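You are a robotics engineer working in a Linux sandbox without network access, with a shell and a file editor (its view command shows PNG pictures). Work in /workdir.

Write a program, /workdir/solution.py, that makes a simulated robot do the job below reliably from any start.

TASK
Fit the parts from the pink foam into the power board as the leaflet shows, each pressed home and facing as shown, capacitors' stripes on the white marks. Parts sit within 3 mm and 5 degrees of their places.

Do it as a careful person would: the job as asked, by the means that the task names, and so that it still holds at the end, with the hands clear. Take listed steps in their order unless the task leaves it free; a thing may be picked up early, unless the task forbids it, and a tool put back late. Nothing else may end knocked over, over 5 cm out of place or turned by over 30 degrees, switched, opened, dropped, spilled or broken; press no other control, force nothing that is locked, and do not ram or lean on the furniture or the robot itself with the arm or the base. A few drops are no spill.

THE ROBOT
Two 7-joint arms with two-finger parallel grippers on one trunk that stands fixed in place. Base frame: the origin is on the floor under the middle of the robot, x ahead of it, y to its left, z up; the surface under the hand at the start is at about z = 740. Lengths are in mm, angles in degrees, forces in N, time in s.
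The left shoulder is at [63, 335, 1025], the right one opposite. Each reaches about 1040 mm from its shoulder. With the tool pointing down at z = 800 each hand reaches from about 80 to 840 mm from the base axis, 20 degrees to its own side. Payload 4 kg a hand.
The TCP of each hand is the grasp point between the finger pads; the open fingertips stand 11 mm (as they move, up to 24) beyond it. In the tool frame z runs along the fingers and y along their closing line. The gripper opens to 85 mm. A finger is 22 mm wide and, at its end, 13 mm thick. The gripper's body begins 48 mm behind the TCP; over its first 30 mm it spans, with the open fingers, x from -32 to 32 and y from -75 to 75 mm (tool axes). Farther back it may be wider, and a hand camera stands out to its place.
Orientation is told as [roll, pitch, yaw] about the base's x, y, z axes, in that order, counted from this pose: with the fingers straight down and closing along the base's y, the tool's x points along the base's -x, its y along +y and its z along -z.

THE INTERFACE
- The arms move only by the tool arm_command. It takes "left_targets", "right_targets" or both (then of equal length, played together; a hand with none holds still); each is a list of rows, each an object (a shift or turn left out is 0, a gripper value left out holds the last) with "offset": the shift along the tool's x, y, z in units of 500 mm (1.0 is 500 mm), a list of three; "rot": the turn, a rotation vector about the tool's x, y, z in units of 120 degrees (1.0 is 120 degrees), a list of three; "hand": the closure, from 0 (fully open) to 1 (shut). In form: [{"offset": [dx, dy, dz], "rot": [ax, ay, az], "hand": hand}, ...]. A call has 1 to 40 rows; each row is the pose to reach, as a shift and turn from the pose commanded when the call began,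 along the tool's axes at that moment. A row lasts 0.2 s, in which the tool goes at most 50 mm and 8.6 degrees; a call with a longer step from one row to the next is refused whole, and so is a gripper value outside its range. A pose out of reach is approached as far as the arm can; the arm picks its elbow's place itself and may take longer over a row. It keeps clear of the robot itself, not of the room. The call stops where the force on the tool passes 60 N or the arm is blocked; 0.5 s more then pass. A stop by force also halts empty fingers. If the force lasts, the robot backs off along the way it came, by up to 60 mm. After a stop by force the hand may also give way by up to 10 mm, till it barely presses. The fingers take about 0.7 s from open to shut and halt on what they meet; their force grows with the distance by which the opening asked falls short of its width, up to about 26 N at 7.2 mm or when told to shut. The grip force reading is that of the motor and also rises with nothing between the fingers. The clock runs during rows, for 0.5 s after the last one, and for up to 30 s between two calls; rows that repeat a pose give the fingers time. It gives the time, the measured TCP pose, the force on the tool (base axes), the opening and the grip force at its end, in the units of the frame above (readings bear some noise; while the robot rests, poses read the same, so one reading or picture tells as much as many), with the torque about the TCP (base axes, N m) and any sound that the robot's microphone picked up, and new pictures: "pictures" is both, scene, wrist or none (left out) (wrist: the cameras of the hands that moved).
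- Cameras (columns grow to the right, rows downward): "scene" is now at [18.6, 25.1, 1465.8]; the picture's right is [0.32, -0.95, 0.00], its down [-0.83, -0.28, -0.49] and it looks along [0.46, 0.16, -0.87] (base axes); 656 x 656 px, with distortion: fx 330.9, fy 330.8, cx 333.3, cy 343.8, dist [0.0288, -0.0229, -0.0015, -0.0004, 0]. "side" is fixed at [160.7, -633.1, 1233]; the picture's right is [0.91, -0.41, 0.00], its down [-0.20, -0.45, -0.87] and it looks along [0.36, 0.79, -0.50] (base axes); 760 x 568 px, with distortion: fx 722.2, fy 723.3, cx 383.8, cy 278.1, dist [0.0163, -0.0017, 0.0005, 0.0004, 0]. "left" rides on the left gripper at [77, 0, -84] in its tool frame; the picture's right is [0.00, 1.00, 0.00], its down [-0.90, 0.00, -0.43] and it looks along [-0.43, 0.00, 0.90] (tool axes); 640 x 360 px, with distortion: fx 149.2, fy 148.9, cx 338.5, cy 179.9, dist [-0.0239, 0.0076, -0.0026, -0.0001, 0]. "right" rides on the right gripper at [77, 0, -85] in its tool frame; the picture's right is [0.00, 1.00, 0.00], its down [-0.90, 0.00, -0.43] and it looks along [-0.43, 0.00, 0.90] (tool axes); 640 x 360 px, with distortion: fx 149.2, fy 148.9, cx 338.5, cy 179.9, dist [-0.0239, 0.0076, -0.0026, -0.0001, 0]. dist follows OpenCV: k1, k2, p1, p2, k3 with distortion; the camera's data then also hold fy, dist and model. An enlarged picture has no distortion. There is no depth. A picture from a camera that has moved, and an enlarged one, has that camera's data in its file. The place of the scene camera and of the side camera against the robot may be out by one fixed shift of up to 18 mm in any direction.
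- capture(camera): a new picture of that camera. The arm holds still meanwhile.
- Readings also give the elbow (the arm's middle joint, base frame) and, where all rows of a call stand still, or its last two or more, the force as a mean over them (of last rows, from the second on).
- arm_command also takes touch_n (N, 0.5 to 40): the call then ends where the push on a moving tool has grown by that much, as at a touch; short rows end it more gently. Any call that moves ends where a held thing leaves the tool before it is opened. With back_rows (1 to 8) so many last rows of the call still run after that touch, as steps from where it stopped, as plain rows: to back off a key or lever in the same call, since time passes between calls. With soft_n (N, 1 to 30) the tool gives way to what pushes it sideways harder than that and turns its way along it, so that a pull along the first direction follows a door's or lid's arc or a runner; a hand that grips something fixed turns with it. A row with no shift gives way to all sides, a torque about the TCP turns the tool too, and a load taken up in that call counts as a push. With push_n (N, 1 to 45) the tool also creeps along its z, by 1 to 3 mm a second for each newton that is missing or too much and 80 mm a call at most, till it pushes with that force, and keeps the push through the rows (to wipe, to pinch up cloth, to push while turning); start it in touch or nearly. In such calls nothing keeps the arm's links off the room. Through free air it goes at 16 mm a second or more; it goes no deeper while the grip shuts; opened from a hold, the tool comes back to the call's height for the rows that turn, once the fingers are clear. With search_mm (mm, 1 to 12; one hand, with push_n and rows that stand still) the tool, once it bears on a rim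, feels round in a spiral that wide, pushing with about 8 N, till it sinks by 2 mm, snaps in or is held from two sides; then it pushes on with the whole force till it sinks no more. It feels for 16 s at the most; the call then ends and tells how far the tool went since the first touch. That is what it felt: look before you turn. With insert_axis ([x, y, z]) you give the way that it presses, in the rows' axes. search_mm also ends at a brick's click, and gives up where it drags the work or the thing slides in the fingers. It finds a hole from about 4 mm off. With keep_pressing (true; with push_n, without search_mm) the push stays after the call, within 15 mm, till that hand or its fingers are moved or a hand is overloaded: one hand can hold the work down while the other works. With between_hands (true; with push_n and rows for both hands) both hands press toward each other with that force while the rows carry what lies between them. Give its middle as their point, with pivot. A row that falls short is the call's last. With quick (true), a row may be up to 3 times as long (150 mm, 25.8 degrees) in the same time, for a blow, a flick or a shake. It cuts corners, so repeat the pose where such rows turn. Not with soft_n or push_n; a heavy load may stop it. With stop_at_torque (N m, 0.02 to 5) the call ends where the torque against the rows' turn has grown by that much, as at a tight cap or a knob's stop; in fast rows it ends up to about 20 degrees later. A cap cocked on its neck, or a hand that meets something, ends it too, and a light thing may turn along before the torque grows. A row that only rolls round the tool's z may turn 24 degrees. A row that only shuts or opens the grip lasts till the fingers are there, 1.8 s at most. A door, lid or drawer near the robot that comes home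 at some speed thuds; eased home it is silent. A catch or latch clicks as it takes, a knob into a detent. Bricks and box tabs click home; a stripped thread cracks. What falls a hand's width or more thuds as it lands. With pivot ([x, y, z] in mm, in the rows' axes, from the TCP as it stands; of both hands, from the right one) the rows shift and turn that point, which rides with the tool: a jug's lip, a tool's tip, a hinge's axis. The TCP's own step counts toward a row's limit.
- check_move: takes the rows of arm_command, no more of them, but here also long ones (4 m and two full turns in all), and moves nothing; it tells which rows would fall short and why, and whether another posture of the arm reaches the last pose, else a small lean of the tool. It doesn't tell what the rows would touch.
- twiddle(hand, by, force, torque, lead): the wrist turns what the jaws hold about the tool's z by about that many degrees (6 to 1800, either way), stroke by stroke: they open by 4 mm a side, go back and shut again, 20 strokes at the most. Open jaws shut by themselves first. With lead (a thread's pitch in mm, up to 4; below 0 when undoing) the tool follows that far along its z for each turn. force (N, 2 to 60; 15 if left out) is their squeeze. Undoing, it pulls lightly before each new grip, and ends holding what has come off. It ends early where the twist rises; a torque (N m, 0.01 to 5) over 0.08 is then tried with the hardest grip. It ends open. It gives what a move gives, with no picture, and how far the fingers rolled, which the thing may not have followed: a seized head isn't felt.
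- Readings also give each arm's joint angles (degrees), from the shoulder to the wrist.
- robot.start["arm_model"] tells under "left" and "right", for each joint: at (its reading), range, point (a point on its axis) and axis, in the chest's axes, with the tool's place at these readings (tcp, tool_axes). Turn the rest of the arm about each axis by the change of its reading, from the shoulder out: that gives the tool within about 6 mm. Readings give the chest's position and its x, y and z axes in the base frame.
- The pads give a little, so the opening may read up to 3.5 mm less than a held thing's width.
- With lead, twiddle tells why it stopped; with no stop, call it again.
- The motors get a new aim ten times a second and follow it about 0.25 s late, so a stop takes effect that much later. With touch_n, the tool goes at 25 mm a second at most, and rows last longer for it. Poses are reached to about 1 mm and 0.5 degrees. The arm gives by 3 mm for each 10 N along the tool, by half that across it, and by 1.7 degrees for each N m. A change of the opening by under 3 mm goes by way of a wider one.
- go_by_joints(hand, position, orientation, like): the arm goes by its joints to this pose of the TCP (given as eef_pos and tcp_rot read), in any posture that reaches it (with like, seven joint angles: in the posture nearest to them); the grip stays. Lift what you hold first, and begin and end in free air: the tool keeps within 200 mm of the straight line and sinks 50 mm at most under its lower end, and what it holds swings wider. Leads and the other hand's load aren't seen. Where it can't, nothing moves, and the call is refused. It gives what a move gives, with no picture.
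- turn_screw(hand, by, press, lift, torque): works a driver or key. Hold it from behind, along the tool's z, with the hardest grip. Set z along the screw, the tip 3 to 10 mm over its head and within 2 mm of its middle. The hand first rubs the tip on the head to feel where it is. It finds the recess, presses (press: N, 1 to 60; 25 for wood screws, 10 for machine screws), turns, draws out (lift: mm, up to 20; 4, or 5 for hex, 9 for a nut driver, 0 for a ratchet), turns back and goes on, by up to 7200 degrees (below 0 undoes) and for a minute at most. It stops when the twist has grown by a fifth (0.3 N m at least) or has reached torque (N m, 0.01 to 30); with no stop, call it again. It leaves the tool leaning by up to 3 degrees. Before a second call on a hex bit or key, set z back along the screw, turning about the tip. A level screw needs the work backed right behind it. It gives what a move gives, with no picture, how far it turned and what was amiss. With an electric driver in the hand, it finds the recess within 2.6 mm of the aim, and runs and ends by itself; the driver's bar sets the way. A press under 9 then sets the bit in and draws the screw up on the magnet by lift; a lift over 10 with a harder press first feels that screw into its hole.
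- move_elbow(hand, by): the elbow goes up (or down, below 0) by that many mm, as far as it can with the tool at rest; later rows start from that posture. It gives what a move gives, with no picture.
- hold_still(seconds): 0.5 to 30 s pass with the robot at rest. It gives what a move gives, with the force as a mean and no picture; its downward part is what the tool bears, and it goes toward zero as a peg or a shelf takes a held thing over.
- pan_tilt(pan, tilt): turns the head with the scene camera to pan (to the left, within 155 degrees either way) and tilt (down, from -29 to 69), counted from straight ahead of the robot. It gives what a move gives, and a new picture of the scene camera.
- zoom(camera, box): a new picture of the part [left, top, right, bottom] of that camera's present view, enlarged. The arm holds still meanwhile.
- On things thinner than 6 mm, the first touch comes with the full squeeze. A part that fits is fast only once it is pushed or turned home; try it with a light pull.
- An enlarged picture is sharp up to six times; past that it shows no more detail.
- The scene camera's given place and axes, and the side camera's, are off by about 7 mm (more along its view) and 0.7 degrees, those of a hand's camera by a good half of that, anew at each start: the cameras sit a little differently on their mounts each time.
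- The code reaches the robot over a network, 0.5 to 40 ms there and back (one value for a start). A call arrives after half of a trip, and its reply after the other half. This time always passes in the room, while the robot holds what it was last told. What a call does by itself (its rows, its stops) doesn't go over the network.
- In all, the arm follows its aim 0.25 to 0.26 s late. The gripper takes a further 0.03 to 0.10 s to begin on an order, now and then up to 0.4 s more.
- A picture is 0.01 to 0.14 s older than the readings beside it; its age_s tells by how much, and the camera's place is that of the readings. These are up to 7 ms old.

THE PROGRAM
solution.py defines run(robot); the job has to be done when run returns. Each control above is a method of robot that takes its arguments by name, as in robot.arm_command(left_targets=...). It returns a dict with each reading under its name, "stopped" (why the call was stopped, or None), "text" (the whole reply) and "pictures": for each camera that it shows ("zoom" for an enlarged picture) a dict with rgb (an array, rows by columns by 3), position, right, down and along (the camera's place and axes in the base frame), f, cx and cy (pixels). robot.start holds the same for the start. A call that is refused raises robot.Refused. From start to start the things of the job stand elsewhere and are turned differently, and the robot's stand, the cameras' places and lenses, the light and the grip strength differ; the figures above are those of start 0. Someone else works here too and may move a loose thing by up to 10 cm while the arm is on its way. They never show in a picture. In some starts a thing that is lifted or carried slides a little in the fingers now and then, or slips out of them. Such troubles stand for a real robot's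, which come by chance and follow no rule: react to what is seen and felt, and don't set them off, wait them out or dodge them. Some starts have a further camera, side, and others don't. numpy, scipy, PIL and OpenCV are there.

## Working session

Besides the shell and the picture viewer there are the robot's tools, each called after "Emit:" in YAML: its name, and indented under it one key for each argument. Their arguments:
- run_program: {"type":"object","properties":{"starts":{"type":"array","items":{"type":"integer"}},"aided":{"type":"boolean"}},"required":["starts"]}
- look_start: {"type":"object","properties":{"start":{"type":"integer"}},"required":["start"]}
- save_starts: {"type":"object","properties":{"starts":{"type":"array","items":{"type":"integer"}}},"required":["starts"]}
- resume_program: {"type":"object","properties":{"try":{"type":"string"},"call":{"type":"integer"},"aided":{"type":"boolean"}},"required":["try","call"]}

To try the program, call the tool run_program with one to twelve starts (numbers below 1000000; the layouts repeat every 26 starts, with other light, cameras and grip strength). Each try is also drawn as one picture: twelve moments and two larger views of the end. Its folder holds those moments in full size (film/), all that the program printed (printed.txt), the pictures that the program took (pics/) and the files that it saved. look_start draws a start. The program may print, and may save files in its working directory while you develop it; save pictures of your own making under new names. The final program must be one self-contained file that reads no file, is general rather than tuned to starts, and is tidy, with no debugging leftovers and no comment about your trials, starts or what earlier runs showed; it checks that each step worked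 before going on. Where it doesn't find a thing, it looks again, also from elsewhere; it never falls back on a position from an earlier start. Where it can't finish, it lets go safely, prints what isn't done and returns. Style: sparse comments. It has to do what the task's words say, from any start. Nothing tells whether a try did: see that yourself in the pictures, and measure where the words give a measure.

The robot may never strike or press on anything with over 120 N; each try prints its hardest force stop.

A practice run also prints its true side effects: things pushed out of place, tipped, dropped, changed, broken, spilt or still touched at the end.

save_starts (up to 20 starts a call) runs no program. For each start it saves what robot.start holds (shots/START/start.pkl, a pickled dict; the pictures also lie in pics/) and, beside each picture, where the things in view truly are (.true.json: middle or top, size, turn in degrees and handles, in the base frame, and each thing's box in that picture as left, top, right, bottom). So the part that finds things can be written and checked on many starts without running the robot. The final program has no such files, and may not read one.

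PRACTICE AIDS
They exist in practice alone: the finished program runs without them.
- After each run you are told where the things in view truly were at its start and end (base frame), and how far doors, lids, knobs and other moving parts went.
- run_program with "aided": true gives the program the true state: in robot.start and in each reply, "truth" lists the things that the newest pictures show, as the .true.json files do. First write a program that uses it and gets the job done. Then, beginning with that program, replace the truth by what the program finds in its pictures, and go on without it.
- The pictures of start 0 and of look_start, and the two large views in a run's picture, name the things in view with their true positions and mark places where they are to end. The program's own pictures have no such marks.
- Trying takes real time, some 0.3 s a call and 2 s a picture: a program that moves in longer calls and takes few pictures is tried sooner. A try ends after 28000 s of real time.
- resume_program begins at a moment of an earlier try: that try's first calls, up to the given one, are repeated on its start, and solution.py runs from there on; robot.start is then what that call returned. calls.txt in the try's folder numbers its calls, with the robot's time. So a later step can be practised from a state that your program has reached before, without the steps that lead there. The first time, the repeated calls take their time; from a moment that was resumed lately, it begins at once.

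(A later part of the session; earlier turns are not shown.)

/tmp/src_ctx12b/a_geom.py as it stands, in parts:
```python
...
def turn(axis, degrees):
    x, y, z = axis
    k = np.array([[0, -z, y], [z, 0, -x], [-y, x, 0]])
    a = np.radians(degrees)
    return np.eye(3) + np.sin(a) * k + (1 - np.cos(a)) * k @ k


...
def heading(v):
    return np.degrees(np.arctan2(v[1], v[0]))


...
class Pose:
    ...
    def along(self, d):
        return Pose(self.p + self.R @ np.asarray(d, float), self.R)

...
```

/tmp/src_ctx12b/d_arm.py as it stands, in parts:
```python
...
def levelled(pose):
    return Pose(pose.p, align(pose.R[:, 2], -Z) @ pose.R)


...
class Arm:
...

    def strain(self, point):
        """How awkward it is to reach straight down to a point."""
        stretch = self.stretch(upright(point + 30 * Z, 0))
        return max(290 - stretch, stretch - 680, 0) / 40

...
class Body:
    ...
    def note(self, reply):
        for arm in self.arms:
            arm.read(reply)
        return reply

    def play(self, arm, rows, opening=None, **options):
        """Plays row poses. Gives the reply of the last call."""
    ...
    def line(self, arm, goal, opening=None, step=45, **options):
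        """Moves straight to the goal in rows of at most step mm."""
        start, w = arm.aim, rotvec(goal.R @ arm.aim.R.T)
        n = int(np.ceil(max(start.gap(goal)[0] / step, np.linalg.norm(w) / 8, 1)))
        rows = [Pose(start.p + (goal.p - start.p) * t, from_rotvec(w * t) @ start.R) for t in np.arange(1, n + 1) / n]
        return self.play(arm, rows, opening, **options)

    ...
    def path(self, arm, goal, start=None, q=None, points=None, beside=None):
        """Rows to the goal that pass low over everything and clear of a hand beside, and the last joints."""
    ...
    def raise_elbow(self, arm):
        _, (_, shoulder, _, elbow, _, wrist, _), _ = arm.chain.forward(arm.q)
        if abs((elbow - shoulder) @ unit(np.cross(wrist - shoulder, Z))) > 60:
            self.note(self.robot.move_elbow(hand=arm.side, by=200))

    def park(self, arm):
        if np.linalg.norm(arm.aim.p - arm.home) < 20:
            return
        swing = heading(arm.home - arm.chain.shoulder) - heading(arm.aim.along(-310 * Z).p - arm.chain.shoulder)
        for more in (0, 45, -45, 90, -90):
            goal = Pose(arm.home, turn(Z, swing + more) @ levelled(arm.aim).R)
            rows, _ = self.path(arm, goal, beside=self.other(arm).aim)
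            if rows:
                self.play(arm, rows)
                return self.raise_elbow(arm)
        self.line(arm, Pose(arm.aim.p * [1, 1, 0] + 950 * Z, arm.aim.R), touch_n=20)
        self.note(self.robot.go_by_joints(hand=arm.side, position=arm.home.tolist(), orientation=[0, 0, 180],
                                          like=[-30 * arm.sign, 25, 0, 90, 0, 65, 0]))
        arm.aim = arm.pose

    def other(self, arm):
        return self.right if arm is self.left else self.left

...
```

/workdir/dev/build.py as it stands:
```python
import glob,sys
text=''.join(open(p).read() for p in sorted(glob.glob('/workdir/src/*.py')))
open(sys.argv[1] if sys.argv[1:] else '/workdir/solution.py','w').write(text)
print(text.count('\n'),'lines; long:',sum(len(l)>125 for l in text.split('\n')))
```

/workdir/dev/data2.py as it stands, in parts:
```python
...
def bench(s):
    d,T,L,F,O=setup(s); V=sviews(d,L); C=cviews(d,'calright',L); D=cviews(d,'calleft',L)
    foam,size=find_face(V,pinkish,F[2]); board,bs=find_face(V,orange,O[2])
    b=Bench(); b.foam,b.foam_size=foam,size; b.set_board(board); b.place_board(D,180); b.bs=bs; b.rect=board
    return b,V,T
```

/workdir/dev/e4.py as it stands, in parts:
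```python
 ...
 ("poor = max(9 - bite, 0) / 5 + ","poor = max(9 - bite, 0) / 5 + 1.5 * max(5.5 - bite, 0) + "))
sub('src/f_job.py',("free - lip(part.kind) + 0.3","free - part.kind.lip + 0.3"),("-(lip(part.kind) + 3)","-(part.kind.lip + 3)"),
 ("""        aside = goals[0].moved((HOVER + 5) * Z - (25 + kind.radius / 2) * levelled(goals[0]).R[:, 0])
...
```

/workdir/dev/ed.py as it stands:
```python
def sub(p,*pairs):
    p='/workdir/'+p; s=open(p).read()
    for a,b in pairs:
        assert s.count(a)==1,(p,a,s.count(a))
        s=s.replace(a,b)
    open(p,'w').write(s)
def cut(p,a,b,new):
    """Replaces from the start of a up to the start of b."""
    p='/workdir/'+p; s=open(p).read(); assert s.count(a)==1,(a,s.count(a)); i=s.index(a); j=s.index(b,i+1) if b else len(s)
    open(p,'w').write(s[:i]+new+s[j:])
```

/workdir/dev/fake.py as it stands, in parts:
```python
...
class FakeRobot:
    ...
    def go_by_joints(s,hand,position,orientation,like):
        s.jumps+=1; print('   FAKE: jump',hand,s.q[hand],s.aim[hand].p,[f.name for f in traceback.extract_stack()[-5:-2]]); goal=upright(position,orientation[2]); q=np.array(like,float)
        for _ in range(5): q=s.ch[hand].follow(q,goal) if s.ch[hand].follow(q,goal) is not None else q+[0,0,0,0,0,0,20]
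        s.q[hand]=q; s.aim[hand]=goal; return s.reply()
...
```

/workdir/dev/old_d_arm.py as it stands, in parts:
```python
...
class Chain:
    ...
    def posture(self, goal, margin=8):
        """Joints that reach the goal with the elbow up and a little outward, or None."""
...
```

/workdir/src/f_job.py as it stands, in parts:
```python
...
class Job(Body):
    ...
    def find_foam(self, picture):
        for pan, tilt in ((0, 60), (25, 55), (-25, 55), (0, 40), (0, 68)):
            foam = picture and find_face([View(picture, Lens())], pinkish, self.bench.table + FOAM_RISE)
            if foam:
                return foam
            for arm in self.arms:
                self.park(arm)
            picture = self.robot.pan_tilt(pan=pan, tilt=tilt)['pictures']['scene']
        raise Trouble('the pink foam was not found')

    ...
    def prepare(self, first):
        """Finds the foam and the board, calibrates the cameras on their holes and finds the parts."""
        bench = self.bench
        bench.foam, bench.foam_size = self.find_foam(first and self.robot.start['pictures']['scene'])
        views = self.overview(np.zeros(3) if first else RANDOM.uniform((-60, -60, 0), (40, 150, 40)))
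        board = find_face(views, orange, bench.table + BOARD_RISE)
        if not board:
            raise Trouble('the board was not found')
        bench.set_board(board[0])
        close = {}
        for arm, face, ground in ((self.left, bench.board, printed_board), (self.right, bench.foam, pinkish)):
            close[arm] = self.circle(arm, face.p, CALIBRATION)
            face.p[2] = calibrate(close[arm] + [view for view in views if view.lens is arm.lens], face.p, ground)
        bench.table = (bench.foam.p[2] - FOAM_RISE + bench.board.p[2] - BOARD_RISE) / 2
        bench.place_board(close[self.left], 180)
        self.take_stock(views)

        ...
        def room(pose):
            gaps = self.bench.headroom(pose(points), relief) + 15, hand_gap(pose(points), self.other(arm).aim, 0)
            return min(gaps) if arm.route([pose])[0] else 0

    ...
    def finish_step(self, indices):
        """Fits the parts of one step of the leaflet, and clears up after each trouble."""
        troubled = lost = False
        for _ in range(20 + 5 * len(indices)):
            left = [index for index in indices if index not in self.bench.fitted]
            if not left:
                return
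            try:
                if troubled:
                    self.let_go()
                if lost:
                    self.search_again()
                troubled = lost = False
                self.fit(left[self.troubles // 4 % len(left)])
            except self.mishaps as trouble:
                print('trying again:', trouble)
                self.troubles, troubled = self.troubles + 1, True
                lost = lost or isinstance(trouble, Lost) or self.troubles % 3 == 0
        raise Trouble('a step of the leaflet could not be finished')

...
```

```bash
cd /workdir && cat > /tmp/e1.py <<'E'
from ed import *
sub('src/d_arm.py',
('''    def strain(self, point):''','''    def twisted(self):
        """Whether the shoulder or the wrist has turned over, which leaves the joints little room."""
        return min(self.q[1], self.q[5]) < 0 or np.abs(self.q[[0, 2, 4]]).max() > 110

    def strain(self, point):'''))
cut('src/d_arm.py','    def park(self, arm):','    def other(self, arm):','''    def untwist(self, arm):
        """Goes home by the joints, into the usual posture."""
        self.note(self.robot.go_by_joints(hand=arm.side, position=arm.home.tolist(), orientation=[0, 0, 180],
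                                          like=[30 * arm.sign, 25, 0, 90, 0, 65, 0]))
        arm.aim = arm.pose

    def go_home(self, arm):
        swing = heading(arm.home - arm.chain.shoulder) - heading(arm.aim.along(-310 * Z).p - arm.chain.shoulder)
        for more in (0, 45, -45, 90, -90):
            goal = Pose(arm.home, turn(Z, swing + more) @ levelled(arm.aim).R)
            rows, _ = self.path(arm, goal, beside=self.other(arm).aim)
            if rows:
                self.play(arm, rows)
                return self.raise_elbow(arm)
        self.line(arm, Pose(arm.aim.p * [1, 1, 0] + 950 * Z, arm.aim.R), touch_n=20)
        self.untwist(arm)

    def park(self, arm):
        if np.linalg.norm(arm.aim.p - arm.home) > 20:
            self.go_home(arm)
        if arm.twisted():
            self.untwist(arm)

''')
sub('src/f_job.py',
('''        bench.foam, bench.foam_size = self.find_foam(first and self.robot.start['pictures']['scene'])
''','''        bench.foam, bench.foam_size = self.find_foam(first and self.robot.start['pictures']['scene'])
        for arm in filter(Arm.twisted, self.arms):
            self.park(arm)
'''))
E
dev/py /tmp/e1.py; sed -n '/def untwist/,/def other/p' src/d_arm.py; cat dev/py dev/fk; sed -n 120,200p dev/harness.py
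```

```text
    def untwist(self, arm):
        """Goes home by the joints, into the usual posture."""
        self.note(self.robot.go_by_joints(hand=arm.side, position=arm.home.tolist(), orientation=[0, 0, 180],
                                          like=[30 * arm.sign, 25, 0, 90, 0, 65, 0]))
        arm.aim = arm.pose

    def go_home(self, arm):
        swing = heading(arm.home - arm.chain.shoulder) - heading(arm.aim.along(-310 * Z).p - arm.chain.shoulder)
        for more in (0, 45, -45, 90, -90):
            goal = Pose(arm.home, turn(Z, swing + more) @ levelled(arm.aim).R)
            rows, _ = self.path(arm, goal, beside=self.other(arm).aim)
            if rows:
                self.play(arm, rows)
                return self.raise_elbow(arm)
        self.line(arm, Pose(arm.aim.p * [1, 1, 0] + 950 * Z, arm.aim.R), touch_n=20)
        self.untwist(arm)

    def park(self, arm):
        if np.linalg.norm(arm.aim.p - arm.home) > 20:
            self.go_home(arm)
        if arm.twisted():
            self.untwist(arm)

    def other(self, arm):
#!/bin/bash
cd /workdir/dev; OMP_NUM_THREADS=1 PYTHONPATH=/workdir/dev:$PYTHONPATH python3 "$@"
cd /workdir/dev; A="${@:1:$(($#/2))}"; B="${@:$(($#/2+1))}"; (OMP_NUM_THREADS=1 python3 fake.py $A > /tmp/a.txt 2>&1 &  OMP_NUM_THREADS=1 python3 fake.py $B > /tmp/b.txt 2>&1; wait); cat /tmp/a.txt /tmp/b.txt | uniq -c | sed 's/^ *//; s/ j3.*j5 [-0-9.]*//; s/ [A-Z0-9]*:gR[012]\b//g' | cut -c1-260
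        sights=b.sights(part.kind,views,part.middle,without=part)
        out.append('%s:%.2f'%(KEY[part.kind],_refine(part.kind,sights,part.pose,(1,1,1,1,1,1),bands=(1.4,0.8))[1] if sights else 9))
    return ' '.join(out)
_pb=Bench.place_board
def pb(self,views,doubt):
    _pb(self,views,doubt)
    if doubt>90: ev('NULL',slot_scores(self,views[::2],[Part(SLOTS[i][0],self.slot(i)) for i in range(len(SLOTS))]))
Bench.place_board=pb
_sp=Job.seen_in_place
def sp(self,part,views):
    if part is self.bench.fitted.get(0): ev('REVIEW',len(views),slot_scores(self.bench,views,[self.bench.fitted[i] for i in sorted(self.bench.fitted)]))
    return _sp(self,part,views)
Job.seen_in_place=sp
FIRST={}; LIMIT=99; SECONDS=1e9; TROUBLES=99
def print(*a,**k):
    import builtins
    if k or not a[0].startswith('trying'): builtins.print(*a,**k)
    if not k: ev('PRINT',*a)
NAMES={('mains connector',14):'AC',('output connector',22):'DC',('film capacitor',24):'C4',('mains capacitor',22):'CX',('rectifier',26):'BD',('relay',20):'RY',('electrolytic capacitor',16):'C2',('electrolytic capacitor',13):'C3',('line choke',26):'LF',('standby transformer',23):'T2'}
def verdict(j):
    b=j.bench; S.tag='verdict'
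    if not b.fitted: return
    if S.start.get('truth'):
        S.capture(camera='scene'); T=S.truth; B=[t for t in T if 'board' in t['name']][0]; board=Pose([*B['centre'][:2],770],turn(Z,B['yaw'])); bad=[]; n=0
        if board.R[:,0]@b.board.R[:,0]<0: board=board@Pose(R=turn(Z,180))
        for t in T:
            k=NAMES.get((t['name'],int(t['size'][0])))
            if not k: continue
            d=min((board.inv()(t['centre'])-p-(0,0,(KINDS[k].height-PIN)/2) for kk,p in SLOTS if kk is KINDS[k]),key=np.linalg.norm); a=wrap(t['yaw']-heading(board.R[:,0])); a=a if KINDS[k].faces else wrap(2*a)/2
            if np.linalg.norm(d[:2])>2.2 or abs(d[2])>1.3 or abs(a)>3: bad.append(f'{k}{d}{a:.0f}')
            else: n+=1
        ev('VERDICT',n,'good of',n+len(bad),'fitted',len(b.fitted),*bad[:4])
    j.vantage(j.left,b.board.p+260*Z-40*X); v=j.look(j.left,b.board.p,3.2)
    H=v.matrix@np.c_[np.r_[b.board.R[:,0]/2.5,0],np.r_[-b.board.R[:,1]/2.5,0],np.r_[b.board((-140,105,15)),1]]
    cv2.imwrite('end.jpg',cv2.warpPerspective(v.rgb,H,(700,525),flags=cv2.INTER_CUBIC|cv2.WARP_INVERSE_MAP)[...,::-1])
def run(robot):
    global S
    S=spy.Spy(robot)
    start=int(os.getcwd().split('start')[-1])
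    if start in FIRST: ORDER[:]=[ORDER[k] for k in FIRST[start]]
    try: _run(S)
    except Enough: pass
    except Exception:
        ev('CRASH',traceback.format_exc()); print('CRASH')
    try: verdict(JOB[0])
    except Exception: ev('no verdict',traceback.format_exc()[-200:])
    ev('end clock',S.clock,'real %.0f'%(time.time()-S.t0),'cpu %.0f'%time.process_time())
def resumed(robot,run_dir,call):
    """A job in the state of the last logged plan before a call of an earlier try."""
    global S
    d='/workdir/runs/'+run_dir; old=pickle.load(open(d+'/start.pkl','rb')); now=dict(robot.start)
    S=spy.Spy(robot); S.start=old; job=Job(S); S.start=now; job.note(now); b=job.bench; P=None
    with open(d+'/plans.pkl','rb') as f:
        while True:
            try: p=pickle.load(f)
            except EOFError: break
            if p['n']<=call: P=p
    b.table=P['table']; b.foam,b.foam_size=Pose(*P['foam']),P['size']; b.set_board(Pose(*P['board'])); b.tall=cv2.imdecode(P['tall'],0).astype(np.float32)
    b.loose=[Part(KINDS[k],Pose(p,R),0.4) for k,p,R in P['parts']]; b.fitted={i:Part(SLOTS[i][0],b.slot(i)) for i in P['fitted']}
    L=pickle.load(open(d+'/lens.pkl','rb'))
    for a in job.arms: a.aim,a.opening=a.pose,a.width; p,R,a.lens.gain=L[a.side]; a.lens.fix=Pose(p,R)
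    CTX.append('test')
    return job,b.loose[P['which']]
```

```bash
cd /workdir && cat > /tmp/e1.py <<'E'
from ed import *
sub('src/f_job.py',
('''        for arm in filter(Arm.twisted, self.arms):
            self.park(arm)
''','''        for arm in self.arms:
            if first and arm.twisted():
                self.untwist(arm)
'''))
E
dev/py /tmp/e1.py; python3 dev/build.py; wc solution.py; for d in runs/039_*; do echo "== $d $(tail -1 $d/calls.txt | cut -c1-40)"; uniq -c $d/printed.txt | sed 's/trying again: //' | head -12; done
```

```text
2311 lines; long: 0
  2311  14135 117414 solution.py
== runs/039_start200 1124 1461.3 s move_elbow
      1 all parts are fitted
== runs/039_start201 1405 1866.1 s move_elbow
      1 a part slipped out of the fingers
      1 a finger met something beside the line choke
      1 a part slipped out of the fingers
      1 the main transformer is not where it was seen
      1 all parts are fitted
== runs/039_start202 1343 1880.3 s move_elbow
      1 the blue capacitor has moved
      1 the blue capacitor is not where it was seen
      1 all parts are fitted
== runs/039_start203 1428 1970.3 s arm_command
      1 a part slipped out of the fingers
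      1 the taking hand did not close on the heat sink as planned
      1 all parts are fitted
== runs/039_start204 1311 1834.2 s move_elbow
      1 the green capacitor is not where it was seen
      1 the bulk capacitor sticks fast
      1 there is no way to seat the bulk capacitor
      1 all parts are fitted
== runs/039_start205 1170 1569.6 s move_elbow
      1 the main transformer is not where it was seen
      1 all parts are fitted
== runs/039_start206 1318 1908.4 s move_elbow
      1 a part slipped out of the fingers
      1 the mains capacitor is not where it was seen
      1 a part slipped out of the fingers
      1 all parts are fitted
== runs/039_start207 1224 1576.4 s move_elbow
      2 the taking hand did not close on the mains connector as planned
      1 all parts are fitted
== runs/039_start208 1262 1742.6 s move_elbow
      1 the blue capacitor sticks fast
      1 a finger met something beside the green capacitor
      2 a finger met something beside the bulk capacitor
      1 all parts are fitted
== runs/039_start209 876 1034.5 s move_elbow
      4 there is no way to hand the mains connector over
      1 stopped: a step of the leaflet could not be finished
      1 not fitted: mains connector, output connector, film capacitor, mains capacitor, mains capacitor, rectifier, relay, blue capacitor, blue capacitor, green capacitor, green capacitor, green capacitor, line choke, line choke, standby transformer, main transformer, heat sink, heat sink, bulk capacitor
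== runs/039_start210 1297 1824.0 s arm_command
      1 the standby transformer has moved
      1 the standby transformer is not where it was seen
      1 all parts are fitted
== runs/039_start211 1316 1857.9 s move_elbow
      1 a part slipped out of the fingers
      1 the bulk capacitor is not where it was seen
      1 all parts are fitted
```

Emit:
run_program:
  starts: [300,301,302,303,304,305,306,307,308,309,310,311]

```text
start 300: the program ran to its end; ended at 1668 s after 1210 calls; force stops 0; side effects: none; picture: runs/045_start300/film.png
truly, at the start (base frame, mm): bare power board middle [493.0, 188.0, 755.0], turned -1.0 degrees; mains connector middle [453.0, -16.0, 757.0], turned 114.0 degrees; output connector middle [613.0, 66.0, 745.0], turned 19.0 degrees; mains capacitor middle [335.0, -28.0, 745.0], turned -114.0 degrees; mains capacitor middle [619.0, -103.0, 745.0], turned 118.0 degrees; film capacitor middle [322.0, -216.0, 744.0], turned 76.0 degrees; relay middle [602.0, -151.0, 747.0], turned 78.0 degrees; rectifier middle [493.0, -45.0, 760.0], turned -90.0 degrees; electrolytic capacitor middle [348.0, 47.0, 746.0], turned -90.0 degrees; electrolytic capacitor middle [330.0, -250.0, 746.0], turned 96.0 degrees; electrolytic capacitor middle [463.0, -256.0, 748.0], turned -172.0 degrees; electrolytic capacitor middle [359.0, -95.0, 748.0], turned 14.0 degrees; electrolytic capacitor middle [334.0, -292.0, 748.0], turned 75.0 degrees; line choke middle [417.0, -249.0, 753.0], turned -138.0 degrees; line choke middle [617.0, -37.0, 749.0], turned 55.0 degrees; standby transformer middle [593.0, -6.0, 751.0], turned 67.0 degrees
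truly, at the end (base frame, mm): bare power board middle [493.0, 188.0, 755.0], turned -1.0 degrees; mains connector middle [389.0, 128.0, 773.0], turned -1.0 degrees; output connector middle [598.0, 205.0, 774.0], turned 179.0 degrees; mains capacitor middle [428.0, 127.0, 776.0], turned -1.0 degrees; mains capacitor middle [396.0, 210.0, 776.0], turned 179.0 degrees; film capacitor middle [443.0, 169.0, 775.0], turned -1.0 degrees; relay middle [474.0, 126.0, 777.0], turned -1.0 degrees; rectifier middle [445.0, 251.0, 777.0], turned -1.0 degrees; electrolytic capacitor middle [560.0, 124.0, 778.0], turned -1.0 degrees; electrolytic capacitor middle [594.0, 123.0, 778.0], turned -1.0 degrees; electrolytic capacitor middle [559.0, 166.0, 780.0], turned -1.0 degrees; electrolytic capacitor middle [560.0, 206.0, 780.0], turned -1.0 degrees; electrolytic capacitor middle [595.0, 165.0, 780.0], turned -1.0 degrees; line choke middle [395.0, 170.0, 779.0], turned 179.0 degrees; line choke middle [397.0, 252.0, 779.0], turned 179.0 degrees; standby transformer middle [519.0, 125.0, 777.0], turned -1.0 degrees
trying again: a finger met something beside the green capacitor
all parts are fitted

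start 301: the program ran to its end; ended at 1745 s after 1273 calls; force stops 0; side effects: none; picture: runs/045_start301/film.png
truly, at the start (base frame, mm): bare power board middle [532.0, 276.0, 755.0], turned -178.0 degrees; mains connector middle [679.0, -36.0, 745.0], turned 57.0 degrees; output connector middle [690.0, -86.0, 745.0], turned -33.0 degrees; mains capacitor middle [358.0, 192.0, 745.0], turned -7.0 degrees; mains capacitor middle [643.0, 133.0, 745.0], turned -93.0 degrees; film capacitor middle [394.0, 141.0, 744.0], turned -91.0 degrees; relay middle [353.0, -120.0, 747.0], turned -85.0 degrees; rectifier middle [493.0, 5.0, 760.0], turned -90.0 degrees; electrolytic capacitor middle [333.0, 105.0, 747.0], turned 133.0 degrees; electrolytic capacitor middle [552.0, -204.0, 747.0], turned -83.0 degrees; electrolytic capacitor middle [345.0, 81.0, 748.0], turned -18.0 degrees; electrolytic capacitor middle [654.0, 19.0, 748.0], turned -73.0 degrees; electrolytic capacitor middle [605.0, -80.0, 748.0], turned 7.0 degrees; line choke middle [678.0, 72.0, 749.0], turned -104.0 degrees; line choke middle [475.0, -172.0, 753.0], turned 3.0 degrees; standby transformer middle [449.0, 118.0, 759.0], turned 108.0 degrees
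truly, at the end (base frame, mm): bare power board middle [532.0, 276.0, 755.0], turned -178.0 degrees; mains connector middle [634.0, 342.0, 774.0], turned 2.0 degrees; output connector middle [429.0, 253.0, 774.0], turned -178.0 degrees; mains capacitor middle [631.0, 260.0, 776.0], turned 2.0 degrees; mains capacitor middle [594.0, 340.0, 776.0], turned -178.0 degrees; film capacitor middle [582.0, 298.0, 775.0], turned 2.0 degrees; relay middle [548.0, 339.0, 777.0], turned 2.0 degrees; rectifier middle [584.0, 216.0, 777.0], turned -178.0 degrees; electrolytic capacitor middle [428.0, 335.0, 778.0], turned -178.0 degrees; electrolytic capacitor middle [462.0, 336.0, 778.0], turned -178.0 degrees; electrolytic capacitor middle [466.0, 294.0, 780.0], turned -178.0 degrees; electrolytic capacitor middle [467.0, 254.0, 780.0], turned -178.0 degrees; electrolytic capacitor middle [430.0, 293.0, 780.0], turned -178.0 degrees; line choke middle [630.0, 299.0, 780.0], turned 2.0 degrees; line choke middle [632.0, 218.0, 779.0], turned -178.0 degrees; standby transformer middle [502.0, 337.0, 777.0], turned -178.0 degrees
trying again: the green capacitor has moved
trying again: the green capacitor is not where it was seen
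all parts are fitted

start 302: the program ran to its end; ended at 1981 s after 1526 calls; force stops 0; side effects: none; picture: runs/045_start302/film.png
truly, at the start (base frame, mm): bare power board middle [562.0, 257.0, 755.0], turned -113.0 degrees; mains connector middle [438.0, -336.0, 745.0], turned 161.0 degrees; output connector middle [586.0, -337.0, 745.0], turned 99.0 degrees; mains capacitor middle [552.0, 30.0, 745.0], turned 103.0 degrees; mains capacitor middle [438.0, 7.0, 745.0], turned 130.0 degrees; film capacitor middle [742.0, -19.0, 744.0], turned 99.0 degrees; relay middle [462.0, -259.0, 747.0], turned 3.0 degrees; rectifier middle [593.0, -95.0, 760.0], turned -90.0 degrees; electrolytic capacitor middle [454.0, -33.0, 746.0], turned -91.0 degrees; electrolytic capacitor middle [453.0, -152.0, 747.0], turned -97.0 degrees; electrolytic capacitor middle [424.0, -195.0, 748.0], turned 97.0 degrees; electrolytic capacitor middle [721.0, -4.0, 748.0], turned -62.0 degrees; electrolytic capacitor middle [689.0, -211.0, 748.0], turned 95.0 degrees; line choke middle [415.0, -84.0, 749.0], turned 58.0 degrees; line choke middle [526.0, 58.0, 749.0], turned -65.0 degrees; standby transformer middle [578.0, -307.0, 751.0], turned -84.0 degrees
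truly, at the end (base frame, mm): bare power board middle [562.0, 257.0, 755.0], turned -113.0 degrees; mains connector middle [544.0, 377.0, 773.0], turned 67.0 degrees; output connector middle [540.0, 154.0, 773.0], turned 67.0 degrees; mains capacitor middle [618.0, 340.0, 776.0], turned -113.0 degrees; mains capacitor middle [529.0, 340.0, 776.0], turned -113.0 degrees; film capacitor middle [563.0, 311.0, 775.0], turned -113.0 degrees; relay middle [512.0, 298.0, 777.0], turned 67.0 degrees; rectifier middle [638.0, 280.0, 777.0], turned -113.0 degrees; electrolytic capacitor middle [478.0, 218.0, 778.0], turned -113.0 degrees; electrolytic capacitor middle [465.0, 187.0, 778.0], turned -113.0 degrees; electrolytic capacitor middle [518.0, 204.0, 780.0], turned -113.0 degrees; electrolytic capacitor middle [555.0, 189.0, 780.0], turned -113.0 degrees; electrolytic capacitor middle [504.0, 171.0, 780.0], turned -113.0 degrees; line choke middle [581.0, 356.0, 779.0], turned 67.0 degrees; line choke middle [657.0, 324.0, 779.0], turned 67.0 degrees; standby transformer middle [494.0, 255.0, 777.0], turned -113.0 degrees
trying again: the fingers did not close on the mains capacitor as planned
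trying again: the mains capacitor is not where it was seen
trying again: a part slipped out of the fingers
trying again: the heat sink is not where it was seen
all parts are fitted

start 303: the program ran to its end; ended at 1536 s after 1108 calls; force stops 0; side effects: none; picture: runs/045_start303/film.png
truly, at the start (base frame, mm): bare power board middle [417.0, 298.0, 755.0], turned -90.0 degrees; mains connector middle [277.0, -125.0, 745.0], turned -44.0 degrees; output connector middle [542.0, -167.0, 745.0], turned 74.0 degrees; mains capacitor middle [403.0, 37.0, 759.0], turned -81.0 degrees; mains capacitor middle [589.0, -215.0, 745.0], turned -98.0 degrees; film capacitor middle [288.0, -67.0, 744.0], turned 136.0 degrees; relay middle [476.0, 90.0, 747.0], turned 126.0 degrees; rectifier middle [443.0, -45.0, 760.0], turned -90.0 degrees; electrolytic capacitor middle [541.0, 105.0, 747.0], turned -78.0 degrees; electrolytic capacitor middle [279.0, 70.0, 747.0], turned 74.0 degrees; electrolytic capacitor middle [575.0, 9.0, 748.0], turned 89.0 degrees; electrolytic capacitor middle [444.0, -248.0, 748.0], turned -93.0 degrees; electrolytic capacitor middle [586.0, 114.0, 748.0], turned 18.0 degrees; line choke middle [575.0, -62.0, 749.0], turned 151.0 degrees; line choke middle [303.0, -13.0, 749.0], turned -87.0 degrees; standby transformer middle [262.0, 145.0, 751.0], turned 119.0 degrees
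truly, at the end (base frame, mm): bare power board middle [417.0, 298.0, 755.0], turned -90.0 degrees; mains connector middle [356.0, 401.0, 773.0], turned -90.0 degrees; output connector middle [437.0, 193.0, 774.0], turned -90.0 degrees; mains capacitor middle [438.0, 395.0, 776.0], turned 90.0 degrees; mains capacitor middle [355.0, 361.0, 776.0], turned 90.0 degrees; film capacitor middle [397.0, 348.0, 775.0], turned 90.0 degrees; relay middle [355.0, 316.0, 777.0], turned -90.0 degrees; rectifier middle [479.0, 347.0, 777.0], turned -90.0 degrees; electrolytic capacitor middle [355.0, 229.0, 778.0], turned -90.0 degrees; electrolytic capacitor middle [355.0, 195.0, 778.0], turned -90.0 degrees; electrolytic capacitor middle [437.0, 231.0, 780.0], turned -90.0 degrees; electrolytic capacitor middle [397.0, 231.0, 780.0], turned -90.0 degrees; electrolytic capacitor middle [397.0, 195.0, 780.0], turned -90.0 degrees; line choke middle [480.0, 395.0, 779.0], turned -90.0 degrees; line choke middle [398.0, 396.0, 779.0], turned -90.0 degrees; standby transformer middle [355.0, 269.0, 777.0], turned -90.0 degrees
trying again: the mains capacitor sticks fast
all parts are fitted

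start 304: the program ran to its end; ended at 1771 s after 1373 calls; force stops 0; side effects: none; picture: runs/045_start304/film.png
truly, at the start (base frame, mm): bare power board middle [423.0, 250.0, 755.0], turned -90.0 degrees; mains connector middle [444.0, -262.0, 745.0], turned 10.0 degrees; output connector middle [304.0, -250.0, 745.0], turned -41.0 degrees; mains capacitor middle [591.0, 219.0, 745.0], turned -146.0 degrees; mains capacitor middle [407.0, -230.0, 745.0], turned 109.0 degrees; film capacitor middle [489.0, -284.0, 744.0], turned -98.0 degrees; relay middle [345.0, -252.0, 747.0], turned 95.0 degrees; rectifier middle [443.0, -45.0, 760.0], turned -90.0 degrees; electrolytic capacitor middle [446.0, -227.0, 746.0], turned 165.0 degrees; electrolytic capacitor middle [579.0, -65.0, 746.0], turned 43.0 degrees; electrolytic capacitor middle [280.0, 173.0, 748.0], turned -174.0 degrees; electrolytic capacitor middle [256.0, -162.0, 748.0], turned 64.0 degrees; electrolytic capacitor middle [608.0, -121.0, 748.0], turned 123.0 degrees; line choke middle [277.0, -81.0, 753.0], turned -80.0 degrees; line choke middle [399.0, 84.0, 749.0], turned 94.0 degrees; standby transformer middle [599.0, -195.0, 751.0], turned -30.0 degrees
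truly, at the end (base frame, mm): bare power board middle [423.0, 250.0, 755.0], turned -90.0 degrees; mains connector middle [361.0, 352.0, 774.0], turned -90.0 degrees; output connector middle [443.0, 147.0, 773.0], turned -90.0 degrees; mains capacitor middle [361.0, 314.0, 776.0], turned 90.0 degrees; mains capacitor middle [443.0, 348.0, 776.0], turned 90.0 degrees; film capacitor middle [403.0, 300.0, 775.0], turned 90.0 degrees; relay middle [361.0, 268.0, 777.0], turned 90.0 degrees; rectifier middle [485.0, 300.0, 777.0], turned -90.0 degrees; electrolytic capacitor middle [361.0, 148.0, 778.0], turned -90.0 degrees; electrolytic capacitor middle [361.0, 182.0, 778.0], turned -90.0 degrees; electrolytic capacitor middle [403.0, 148.0, 780.0], turned -90.0 degrees; electrolytic capacitor middle [443.0, 184.0, 780.0], turned -90.0 degrees; electrolytic capacitor middle [403.0, 184.0, 780.0], turned -90.0 degrees; line choke middle [485.0, 348.0, 779.0], turned -90.0 degrees; line choke middle [403.0, 348.0, 779.0], turned 90.0 degrees; standby transformer middle [361.0, 222.0, 777.0], turned -90.0 degrees
trying again: the green capacitor is not where it was seen
trying again: the fingers did not close on the heat sink as planned
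trying again: the heat sink is not where it was seen
all parts are fitted

start 305: the program ran to its end; ended at 1706 s after 1276 calls; force stops 0; side effects: none; picture: runs/045_start305/film.png
truly, at the start (base frame, mm): bare power board middle [565.0, 333.0, 755.0], turned 102.0 degrees; mains connector middle [595.0, -298.0, 745.0], turned -150.0 degrees; output connector middle [621.0, -269.0, 745.0], turned 141.0 degrees; mains capacitor middle [387.0, -77.0, 745.0], turned 98.0 degrees; mains capacitor middle [656.0, 10.0, 745.0], turned -37.0 degrees; film capacitor middle [397.0, 284.0, 744.0], turned 84.0 degrees; relay middle [441.0, 164.0, 747.0], turned 41.0 degrees; rectifier middle [543.0, -45.0, 760.0], turned -90.0 degrees; electrolytic capacitor middle [589.0, 105.0, 747.0], turned -117.0 degrees; electrolytic capacitor middle [741.0, -24.0, 747.0], turned -142.0 degrees; electrolytic capacitor middle [403.0, 65.0, 748.0], turned -88.0 degrees; electrolytic capacitor middle [661.0, -19.0, 748.0], turned 120.0 degrees; electrolytic capacitor middle [401.0, -25.0, 748.0], turned 5.0 degrees; line choke middle [384.0, -215.0, 749.0], turned 86.0 degrees; line choke middle [402.0, -178.0, 749.0], turned -115.0 degrees; standby transformer middle [697.0, 155.0, 751.0], turned 50.0 degrees
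truly, at the end (base frame, mm): bare power board middle [565.0, 333.0, 755.0], turned 102.0 degrees; mains connector middle [646.0, 245.0, 773.0], turned 102.0 degrees; output connector middle [524.0, 431.0, 773.0], turned -78.0 degrees; mains capacitor middle [639.0, 283.0, 776.0], turned -78.0 degrees; mains capacitor middle [565.0, 233.0, 776.0], turned -78.0 degrees; film capacitor middle [595.0, 288.0, 775.0], turned 102.0 degrees; relay middle [629.0, 328.0, 777.0], turned 102.0 degrees; rectifier middle [514.0, 271.0, 777.0], turned -78.0 degrees; electrolytic capacitor middle [612.0, 412.0, 778.0], turned 102.0 degrees; electrolytic capacitor middle [605.0, 446.0, 778.0], turned 102.0 degrees; electrolytic capacitor middle [571.0, 402.0, 780.0], turned 102.0 degrees; electrolytic capacitor middle [532.0, 394.0, 780.0], turned 102.0 degrees; electrolytic capacitor middle [564.0, 437.0, 780.0], turned 102.0 degrees; line choke middle [524.0, 224.0, 779.0], turned -78.0 degrees; line choke middle [604.0, 241.0, 779.0], turned -78.0 degrees; standby transformer middle [620.0, 373.0, 777.0], turned 102.0 degrees
all parts are fitted

start 306: the program ran to its end; ended at 1951 s after 1394 calls; force stops 0; side effects: none; picture: runs/045_start306/film.png
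truly, at the start (base frame, mm): bare power board middle [414.0, 175.0, 755.0], turned -88.0 degrees; mains connector middle [515.0, -328.0, 745.0], turned 42.0 degrees; output connector middle [307.0, -267.0, 745.0], turned -170.0 degrees; mains capacitor middle [594.0, -181.0, 745.0], turned -144.0 degrees; mains capacitor middle [402.0, -24.0, 749.0], turned 166.0 degrees; film capacitor middle [573.0, -131.0, 744.0], turned -163.0 degrees; relay middle [598.0, 1.0, 747.0], turned -118.0 degrees; rectifier middle [444.0, -145.0, 760.0], turned -89.0 degrees; electrolytic capacitor middle [278.0, -55.0, 746.0], turned 146.0 degrees; electrolytic capacitor middle [615.0, 170.0, 746.0], turned -114.0 degrees; electrolytic capacitor middle [590.0, -46.0, 748.0], turned -1.0 degrees; electrolytic capacitor middle [329.0, -8.0, 748.0], turned -95.0 degrees; electrolytic capacitor middle [355.0, -6.0, 748.0], turned 179.0 degrees; line choke middle [288.0, -330.0, 749.0], turned -27.0 degrees; line choke middle [553.0, -312.0, 749.0], turned 124.0 degrees; standby transformer middle [526.0, -73.0, 760.0], turned 152.0 degrees
truly, at the end (base frame, mm): bare power board middle [414.0, 175.0, 755.0], turned -88.0 degrees; mains connector middle [349.0, 276.0, 774.0], turned -88.0 degrees; output connector middle [437.0, 71.0, 774.0], turned -88.0 degrees; mains capacitor middle [431.0, 274.0, 776.0], turned -88.0 degrees; mains capacitor middle [350.0, 238.0, 776.0], turned -88.0 degrees; film capacitor middle [393.0, 224.0, 775.0], turned -88.0 degrees; relay middle [352.0, 191.0, 777.0], turned -88.0 degrees; rectifier middle [475.0, 227.0, 777.0], turned -88.0 degrees; electrolytic capacitor middle [354.0, 105.0, 778.0], turned -88.0 degrees; electrolytic capacitor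 middle [355.0, 71.0, 778.0], turned -88.0 degrees; electrolytic capacitor middle [396.0, 108.0, 780.0], turned -88.0 degrees; electrolytic capacitor middle [436.0, 109.0, 780.0], turned -88.0 degrees; electrolytic capacitor middle [397.0, 72.0, 780.0], turned -88.0 degrees; line choke middle [391.0, 273.0, 779.0], turned 92.0 degrees; line choke middle [473.0, 275.0, 779.0], turned 92.0 degrees; standby transformer middle [353.0, 145.0, 777.0], turned -88.0 degrees
trying again: the heat sink is not where it was seen
all parts are fitted

start 307: the program ran to its end; ended at 1922 s after 1351 calls; force stops 0; side effects: none; picture: runs/045_start307/film.png
truly, at the start (base frame, mm): bare power board middle [440.0, 300.0, 755.0], turned -96.0 degrees; mains connector middle [522.0, -294.0, 745.0], turned 132.0 degrees; output connector middle [237.0, -167.0, 745.0], turned 14.0 degrees; mains capacitor middle [536.0, -30.0, 745.0], turned 149.0 degrees; mains capacitor middle [516.0, -112.0, 745.0], turned 20.0 degrees; film capacitor middle [291.0, 70.0, 744.0], turned 38.0 degrees; relay middle [219.0, -114.0, 747.0], turned 33.0 degrees; rectifier middle [393.0, -95.0, 760.0], turned -90.0 degrees; electrolytic capacitor middle [258.0, -228.0, 746.0], turned -89.0 degrees; electrolytic capacitor middle [231.0, -30.0, 746.0], turned 63.0 degrees; electrolytic capacitor middle [454.0, -265.0, 752.0], turned -6.0 degrees; electrolytic capacitor middle [385.0, -317.0, 748.0], turned 103.0 degrees; electrolytic capacitor middle [282.0, -310.0, 748.0], turned -44.0 degrees; line choke middle [308.0, -257.0, 762.0], turned 118.0 degrees; line choke middle [454.0, 44.0, 749.0], turned 25.0 degrees; standby transformer middle [248.0, 71.0, 751.0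], turned -171.0 degrees
truly, at the end (base frame, mm): bare power board middle [440.0, 300.0, 755.0], turned -96.0 degrees; mains connector middle [389.0, 408.0, 773.0], turned -96.0 degrees; output connector middle [449.0, 195.0, 773.0], turned -96.0 degrees; mains capacitor middle [385.0, 370.0, 776.0], turned 84.0 degrees; mains capacitor middle [470.0, 396.0, 776.0], turned 84.0 degrees; film capacitor middle [425.0, 351.0, 775.0], turned 84.0 degrees; relay middle [380.0, 324.0, 777.0], turned -96.0 degrees; rectifier middle [507.0, 344.0, 777.0], turned 84.0 degrees; electrolytic capacitor middle [368.0, 205.0, 778.0], turned -96.0 degrees; electrolytic capacitor middle [371.0, 238.0, 778.0], turned -96.0 degrees; electrolytic capacitor middle [410.0, 200.0, 780.0], turned -96.0 degrees; electrolytic capacitor middle [413.0, 236.0, 780.0], turned -96.0 degrees; electrolytic capacitor middle [453.0, 232.0, 780.0], turned -96.0 degrees; line choke middle [430.0, 400.0, 779.0], turned 84.0 degrees; line choke middle [512.0, 391.0, 779.0], turned -96.0 degrees; standby transformer middle [375.0, 278.0, 777.0], turned -96.0 degrees
trying again: a part slipped out of the fingers
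trying again: a part slipped out of the fingers
all parts are fitted

start 308: the program ran to its end; ended at 1764 s after 1295 calls; force stops 0; side effects: none; picture: runs/045_start308/film.png
truly, at the start (base frame, mm): bare power board middle [487.0, 248.0, 755.0], turned 66.0 degrees; mains connector middle [349.0, -239.0, 745.0], turned 62.0 degrees; output connector middle [649.0, 41.0, 745.0], turned -107.0 degrees; mains capacitor middle [325.0, -7.0, 745.0], turned 32.0 degrees; mains capacitor middle [324.0, -97.0, 752.0], turned -7.0 degrees; film capacitor middle [624.0, -242.0, 744.0], turned 160.0 degrees; relay middle [346.0, -178.0, 747.0], turned -76.0 degrees; rectifier middle [494.0, -95.0, 760.0], turned -90.0 degrees; electrolytic capacitor middle [471.0, 28.0, 746.0], turned -1.0 degrees; electrolytic capacitor middle [323.0, -132.0, 747.0], turned 12.0 degrees; electrolytic capacitor middle [350.0, -299.0, 748.0], turned -162.0 degrees; electrolytic capacitor middle [452.0, 53.0, 748.0], turned -73.0 degrees; electrolytic capacitor middle [476.0, -278.0, 748.0], turned 75.0 degrees; line choke middle [330.0, -71.0, 749.0], turned 173.0 degrees; line choke middle [334.0, -317.0, 749.0], turned 21.0 degrees; standby transformer middle [656.0, -14.0, 751.0], turned -110.0 degrees
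truly, at the end (base frame, mm): bare power board middle [487.0, 248.0, 755.0], turned 66.0 degrees; mains connector middle [502.0, 129.0, 773.0], turned 66.0 degrees; output connector middle [512.0, 351.0, 773.0], turned 66.0 degrees; mains capacitor middle [518.0, 164.0, 776.0], turned -114.0 degrees; mains capacitor middle [429.0, 167.0, 776.0], turned -114.0 degrees; film capacitor middle [485.0, 194.0, 776.0], turned 66.0 degrees; relay middle [536.0, 206.0, 777.0], turned 66.0 degrees; rectifier middle [410.0, 227.0, 777.0], turned -114.0 degrees; electrolytic capacitor middle [586.0, 316.0, 778.0], turned 66.0 degrees; electrolytic capacitor middle [572.0, 284.0, 778.0], turned 66.0 degrees; electrolytic capacitor middle [496.0, 316.0, 780.0], turned 66.0 degrees; electrolytic capacitor middle [547.0, 333.0, 780.0], turned 66.0 degrees; electrolytic capacitor middle [532.0, 300.0, 780.0], turned 66.0 degrees; line choke middle [391.0, 184.0, 779.0], turned 66.0 degrees; line choke middle [466.0, 151.0, 779.0], turned 66.0 degrees; standby transformer middle [555.0, 248.0, 777.0], turned 66.0 degrees
trying again: the bulk capacitor sticks fast
all parts are fitted

start 309: the program ran to its end; ended at 1605 s after 1204 calls; force stops 0; side effects: none; picture: runs/045_start309/film.png
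truly, at the start (base frame, mm): bare power board middle [504.0, 301.0, 755.0], turned 98.0 degrees; mains connector middle [612.0, -245.0, 745.0], turned -105.0 degrees; output connector middle [650.0, -214.0, 745.0], turned -125.0 degrees; mains capacitor middle [366.0, 54.0, 745.0], turned -45.0 degrees; mains capacitor middle [443.0, -325.0, 745.0], turned 38.0 degrees; film capacitor middle [337.0, -218.0, 744.0], turned 88.0 degrees; relay middle [598.0, -11.0, 747.0], turned -153.0 degrees; rectifier middle [493.0, -95.0, 760.0], turned -90.0 degrees; electrolytic capacitor middle [443.0, -292.0, 746.0], turned -158.0 degrees; electrolytic capacitor middle [428.0, 51.0, 747.0], turned -103.0 degrees; electrolytic capacitor middle [483.0, -370.0, 748.0], turned -83.0 degrees; electrolytic capacitor middle [352.0, -311.0, 748.0], turned -151.0 degrees; electrolytic capacitor middle [344.0, -116.0, 748.0], turned -116.0 degrees; line choke middle [495.0, 37.0, 749.0], turned -163.0 degrees; line choke middle [617.0, -148.0, 749.0], turned 148.0 degrees; standby transformer middle [337.0, -17.0, 751.0], turned 177.0 degrees
truly, at the end (base frame, mm): bare power board middle [504.0, 301.0, 755.0], turned 98.0 degrees; mains connector middle [580.0, 207.0, 773.0], turned -82.0 degrees; output connector middle [470.0, 402.0, 774.0], turned -82.0 degrees; mains capacitor middle [498.0, 201.0, 776.0], turned -82.0 degrees; mains capacitor middle [574.0, 246.0, 776.0], turned 98.0 degrees; film capacitor middle [531.0, 254.0, 775.0], turned -82.0 degrees; relay middle [568.0, 292.0, 777.0], turned -82.0 degrees; rectifier middle [450.0, 242.0, 777.0], turned -82.0 degrees; electrolytic capacitor middle [557.0, 376.0, 778.0], turned 98.0 degrees; electrolytic capacitor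 middle [552.0, 410.0, 778.0], turned 98.0 degrees; electrolytic capacitor middle [515.0, 369.0, 780.0], turned 98.0 degrees; electrolytic capacitor middle [510.0, 404.0, 780.0], turned 98.0 degrees; electrolytic capacitor middle [476.0, 363.0, 780.0], turned 98.0 degrees; line choke middle [456.0, 195.0, 779.0], turned 98.0 degrees; line choke middle [537.0, 207.0, 779.0], turned 98.0 degrees; standby transformer middle [562.0, 337.0, 777.0], turned 98.0 degrees
all parts are fitted

start 310: the program ran to its end; ended at 1812 s after 1297 calls; force stops 0; side effects: none; picture: runs/045_start310/film.png
truly, at the start (base frame, mm): bare power board middle [407.0, 124.0, 755.0], turned -88.0 degrees; mains connector middle [574.0, -208.0, 745.0], turned 90.0 degrees; output connector middle [273.0, -155.0, 745.0], turned 136.0 degrees; mains capacitor middle [263.0, -319.0, 745.0], turned -75.0 degrees; mains capacitor middle [339.0, -409.0, 745.0], turned 110.0 degrees; film capacitor middle [313.0, -353.0, 749.0], turned -102.0 degrees; relay middle [559.0, -374.0, 747.0], turned 14.0 degrees; rectifier middle [443.0, -195.0, 760.0], turned -90.0 degrees; electrolytic capacitor middle [568.0, -64.0, 747.0], turned 33.0 degrees; electrolytic capacitor middle [558.0, -311.0, 747.0], turned 58.0 degrees; electrolytic capacitor middle [598.0, 90.0, 748.0], turned -42.0 degrees; electrolytic capacitor middle [550.0, 13.0, 748.0], turned 138.0 degrees; electrolytic capacitor middle [352.0, -64.0, 748.0], turned -38.0 degrees; line choke middle [355.0, -259.0, 762.0], turned 83.0 degrees; line choke middle [453.0, -65.0, 749.0], turned 171.0 degrees; standby transformer middle [598.0, -254.0, 751.0], turned -5.0 degrees
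truly, at the end (base frame, mm): bare power board middle [407.0, 124.0, 755.0], turned -88.0 degrees; mains connector middle [341.0, 224.0, 773.0], turned -88.0 degrees; output connector middle [431.0, 20.0, 773.0], turned 92.0 degrees; mains capacitor middle [424.0, 222.0, 776.0], turned -88.0 degrees; mains capacitor middle [343.0, 185.0, 776.0], turned -88.0 degrees; film capacitor middle [385.0, 173.0, 775.0], turned -88.0 degrees; relay middle [345.0, 139.0, 777.0], turned 92.0 degrees; rectifier middle [467.0, 176.0, 777.0], turned 92.0 degrees; electrolytic capacitor middle [348.0, 53.0, 778.0], turned -88.0 degrees; electrolytic capacitor middle [349.0, 19.0, 778.0], turned -88.0 degrees; electrolytic capacitor middle [390.0, 56.0, 780.0], turned -88.0 degrees; electrolytic capacitor middle [391.0, 21.0, 780.0], turned -88.0 degrees; electrolytic capacitor middle [430.0, 58.0, 780.0], turned -88.0 degrees; line choke middle [384.0, 221.0, 779.0], turned 92.0 degrees; line choke middle [466.0, 224.0, 779.0], turned -88.0 degrees; standby transformer middle [346.0, 93.0, 777.0], turned -88.0 degrees
trying again: the heat sink is not where it was seen
trying again: the heat sink is not where it was seen
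all parts are fitted

start 311: the program ran to its end; ended at 1570 s after 1220 calls; force stops 0; side effects: none; picture: runs/045_start311/film.png
truly, at the start (base frame, mm): bare power board middle [465.0, 327.0, 755.0], turned 110.0 degrees; mains connector middle [573.0, -13.0, 745.0], turned 120.0 degrees; output connector middle [295.0, -81.0, 745.0], turned -65.0 degrees; mains capacitor middle [504.0, -321.0, 745.0], turned -126.0 degrees; mains capacitor middle [429.0, -310.0, 745.0], turned 174.0 degrees; film capacitor middle [334.0, -258.0, 744.0], turned -2.0 degrees; relay middle [567.0, -128.0, 747.0], turned 98.0 degrees; rectifier middle [443.0, -45.0, 760.0], turned -90.0 degrees; electrolytic capacitor middle [541.0, -82.0, 747.0], turned 126.0 degrees; electrolytic capacitor middle [408.0, -256.0, 746.0], turned -83.0 degrees; electrolytic capacitor middle [264.0, -145.0, 748.0], turned 96.0 degrees; electrolytic capacitor middle [583.0, 21.0, 748.0], turned 166.0 degrees; electrolytic capacitor middle [297.0, -205.0, 748.0], turned -176.0 degrees; line choke middle [487.0, 92.0, 749.0], turned 148.0 degrees; line choke middle [348.0, 145.0, 749.0], turned 53.0 degrees; standby transformer middle [292.0, 58.0, 751.0], turned -3.0 degrees
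truly, at the end (base frame, mm): bare power board middle [465.0, 327.0, 755.0], turned 110.0 degrees; mains connector middle [558.0, 250.0, 773.0], turned -70.0 degrees; output connector middle [412.0, 418.0, 774.0], turned -70.0 degrees; mains capacitor middle [479.0, 228.0, 776.0], turned 110.0 degrees; mains capacitor middle [545.0, 287.0, 776.0], turned 110.0 degrees; film capacitor middle [501.0, 286.0, 775.0], turned 110.0 degrees; relay middle [529.0, 331.0, 777.0], turned -70.0 degrees; rectifier middle [423.0, 259.0, 777.0], turned 110.0 degrees; electrolytic capacitor middle [489.0, 444.0, 778.0], turned 110.0 degrees; electrolytic capacitor middle [501.0, 412.0, 778.0], turned 110.0 degrees; electrolytic capacitor middle [462.0, 396.0, 780.0], turned 110.0 degrees; electrolytic capacitor middle [424.0, 383.0, 780.0], turned 110.0 degrees; electrolytic capacitor middle [450.0, 430.0, 780.0], turned 110.0 degrees; line choke middle [439.0, 214.0, 779.0], turned 110.0 degrees; line choke middle [517.0, 242.0, 779.0], turned -70.0 degrees; standby transformer middle [514.0, 375.0, 777.0], turned 110.0 degrees
trying again: the blue capacitor is not where it was seen
all parts are fitted
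```

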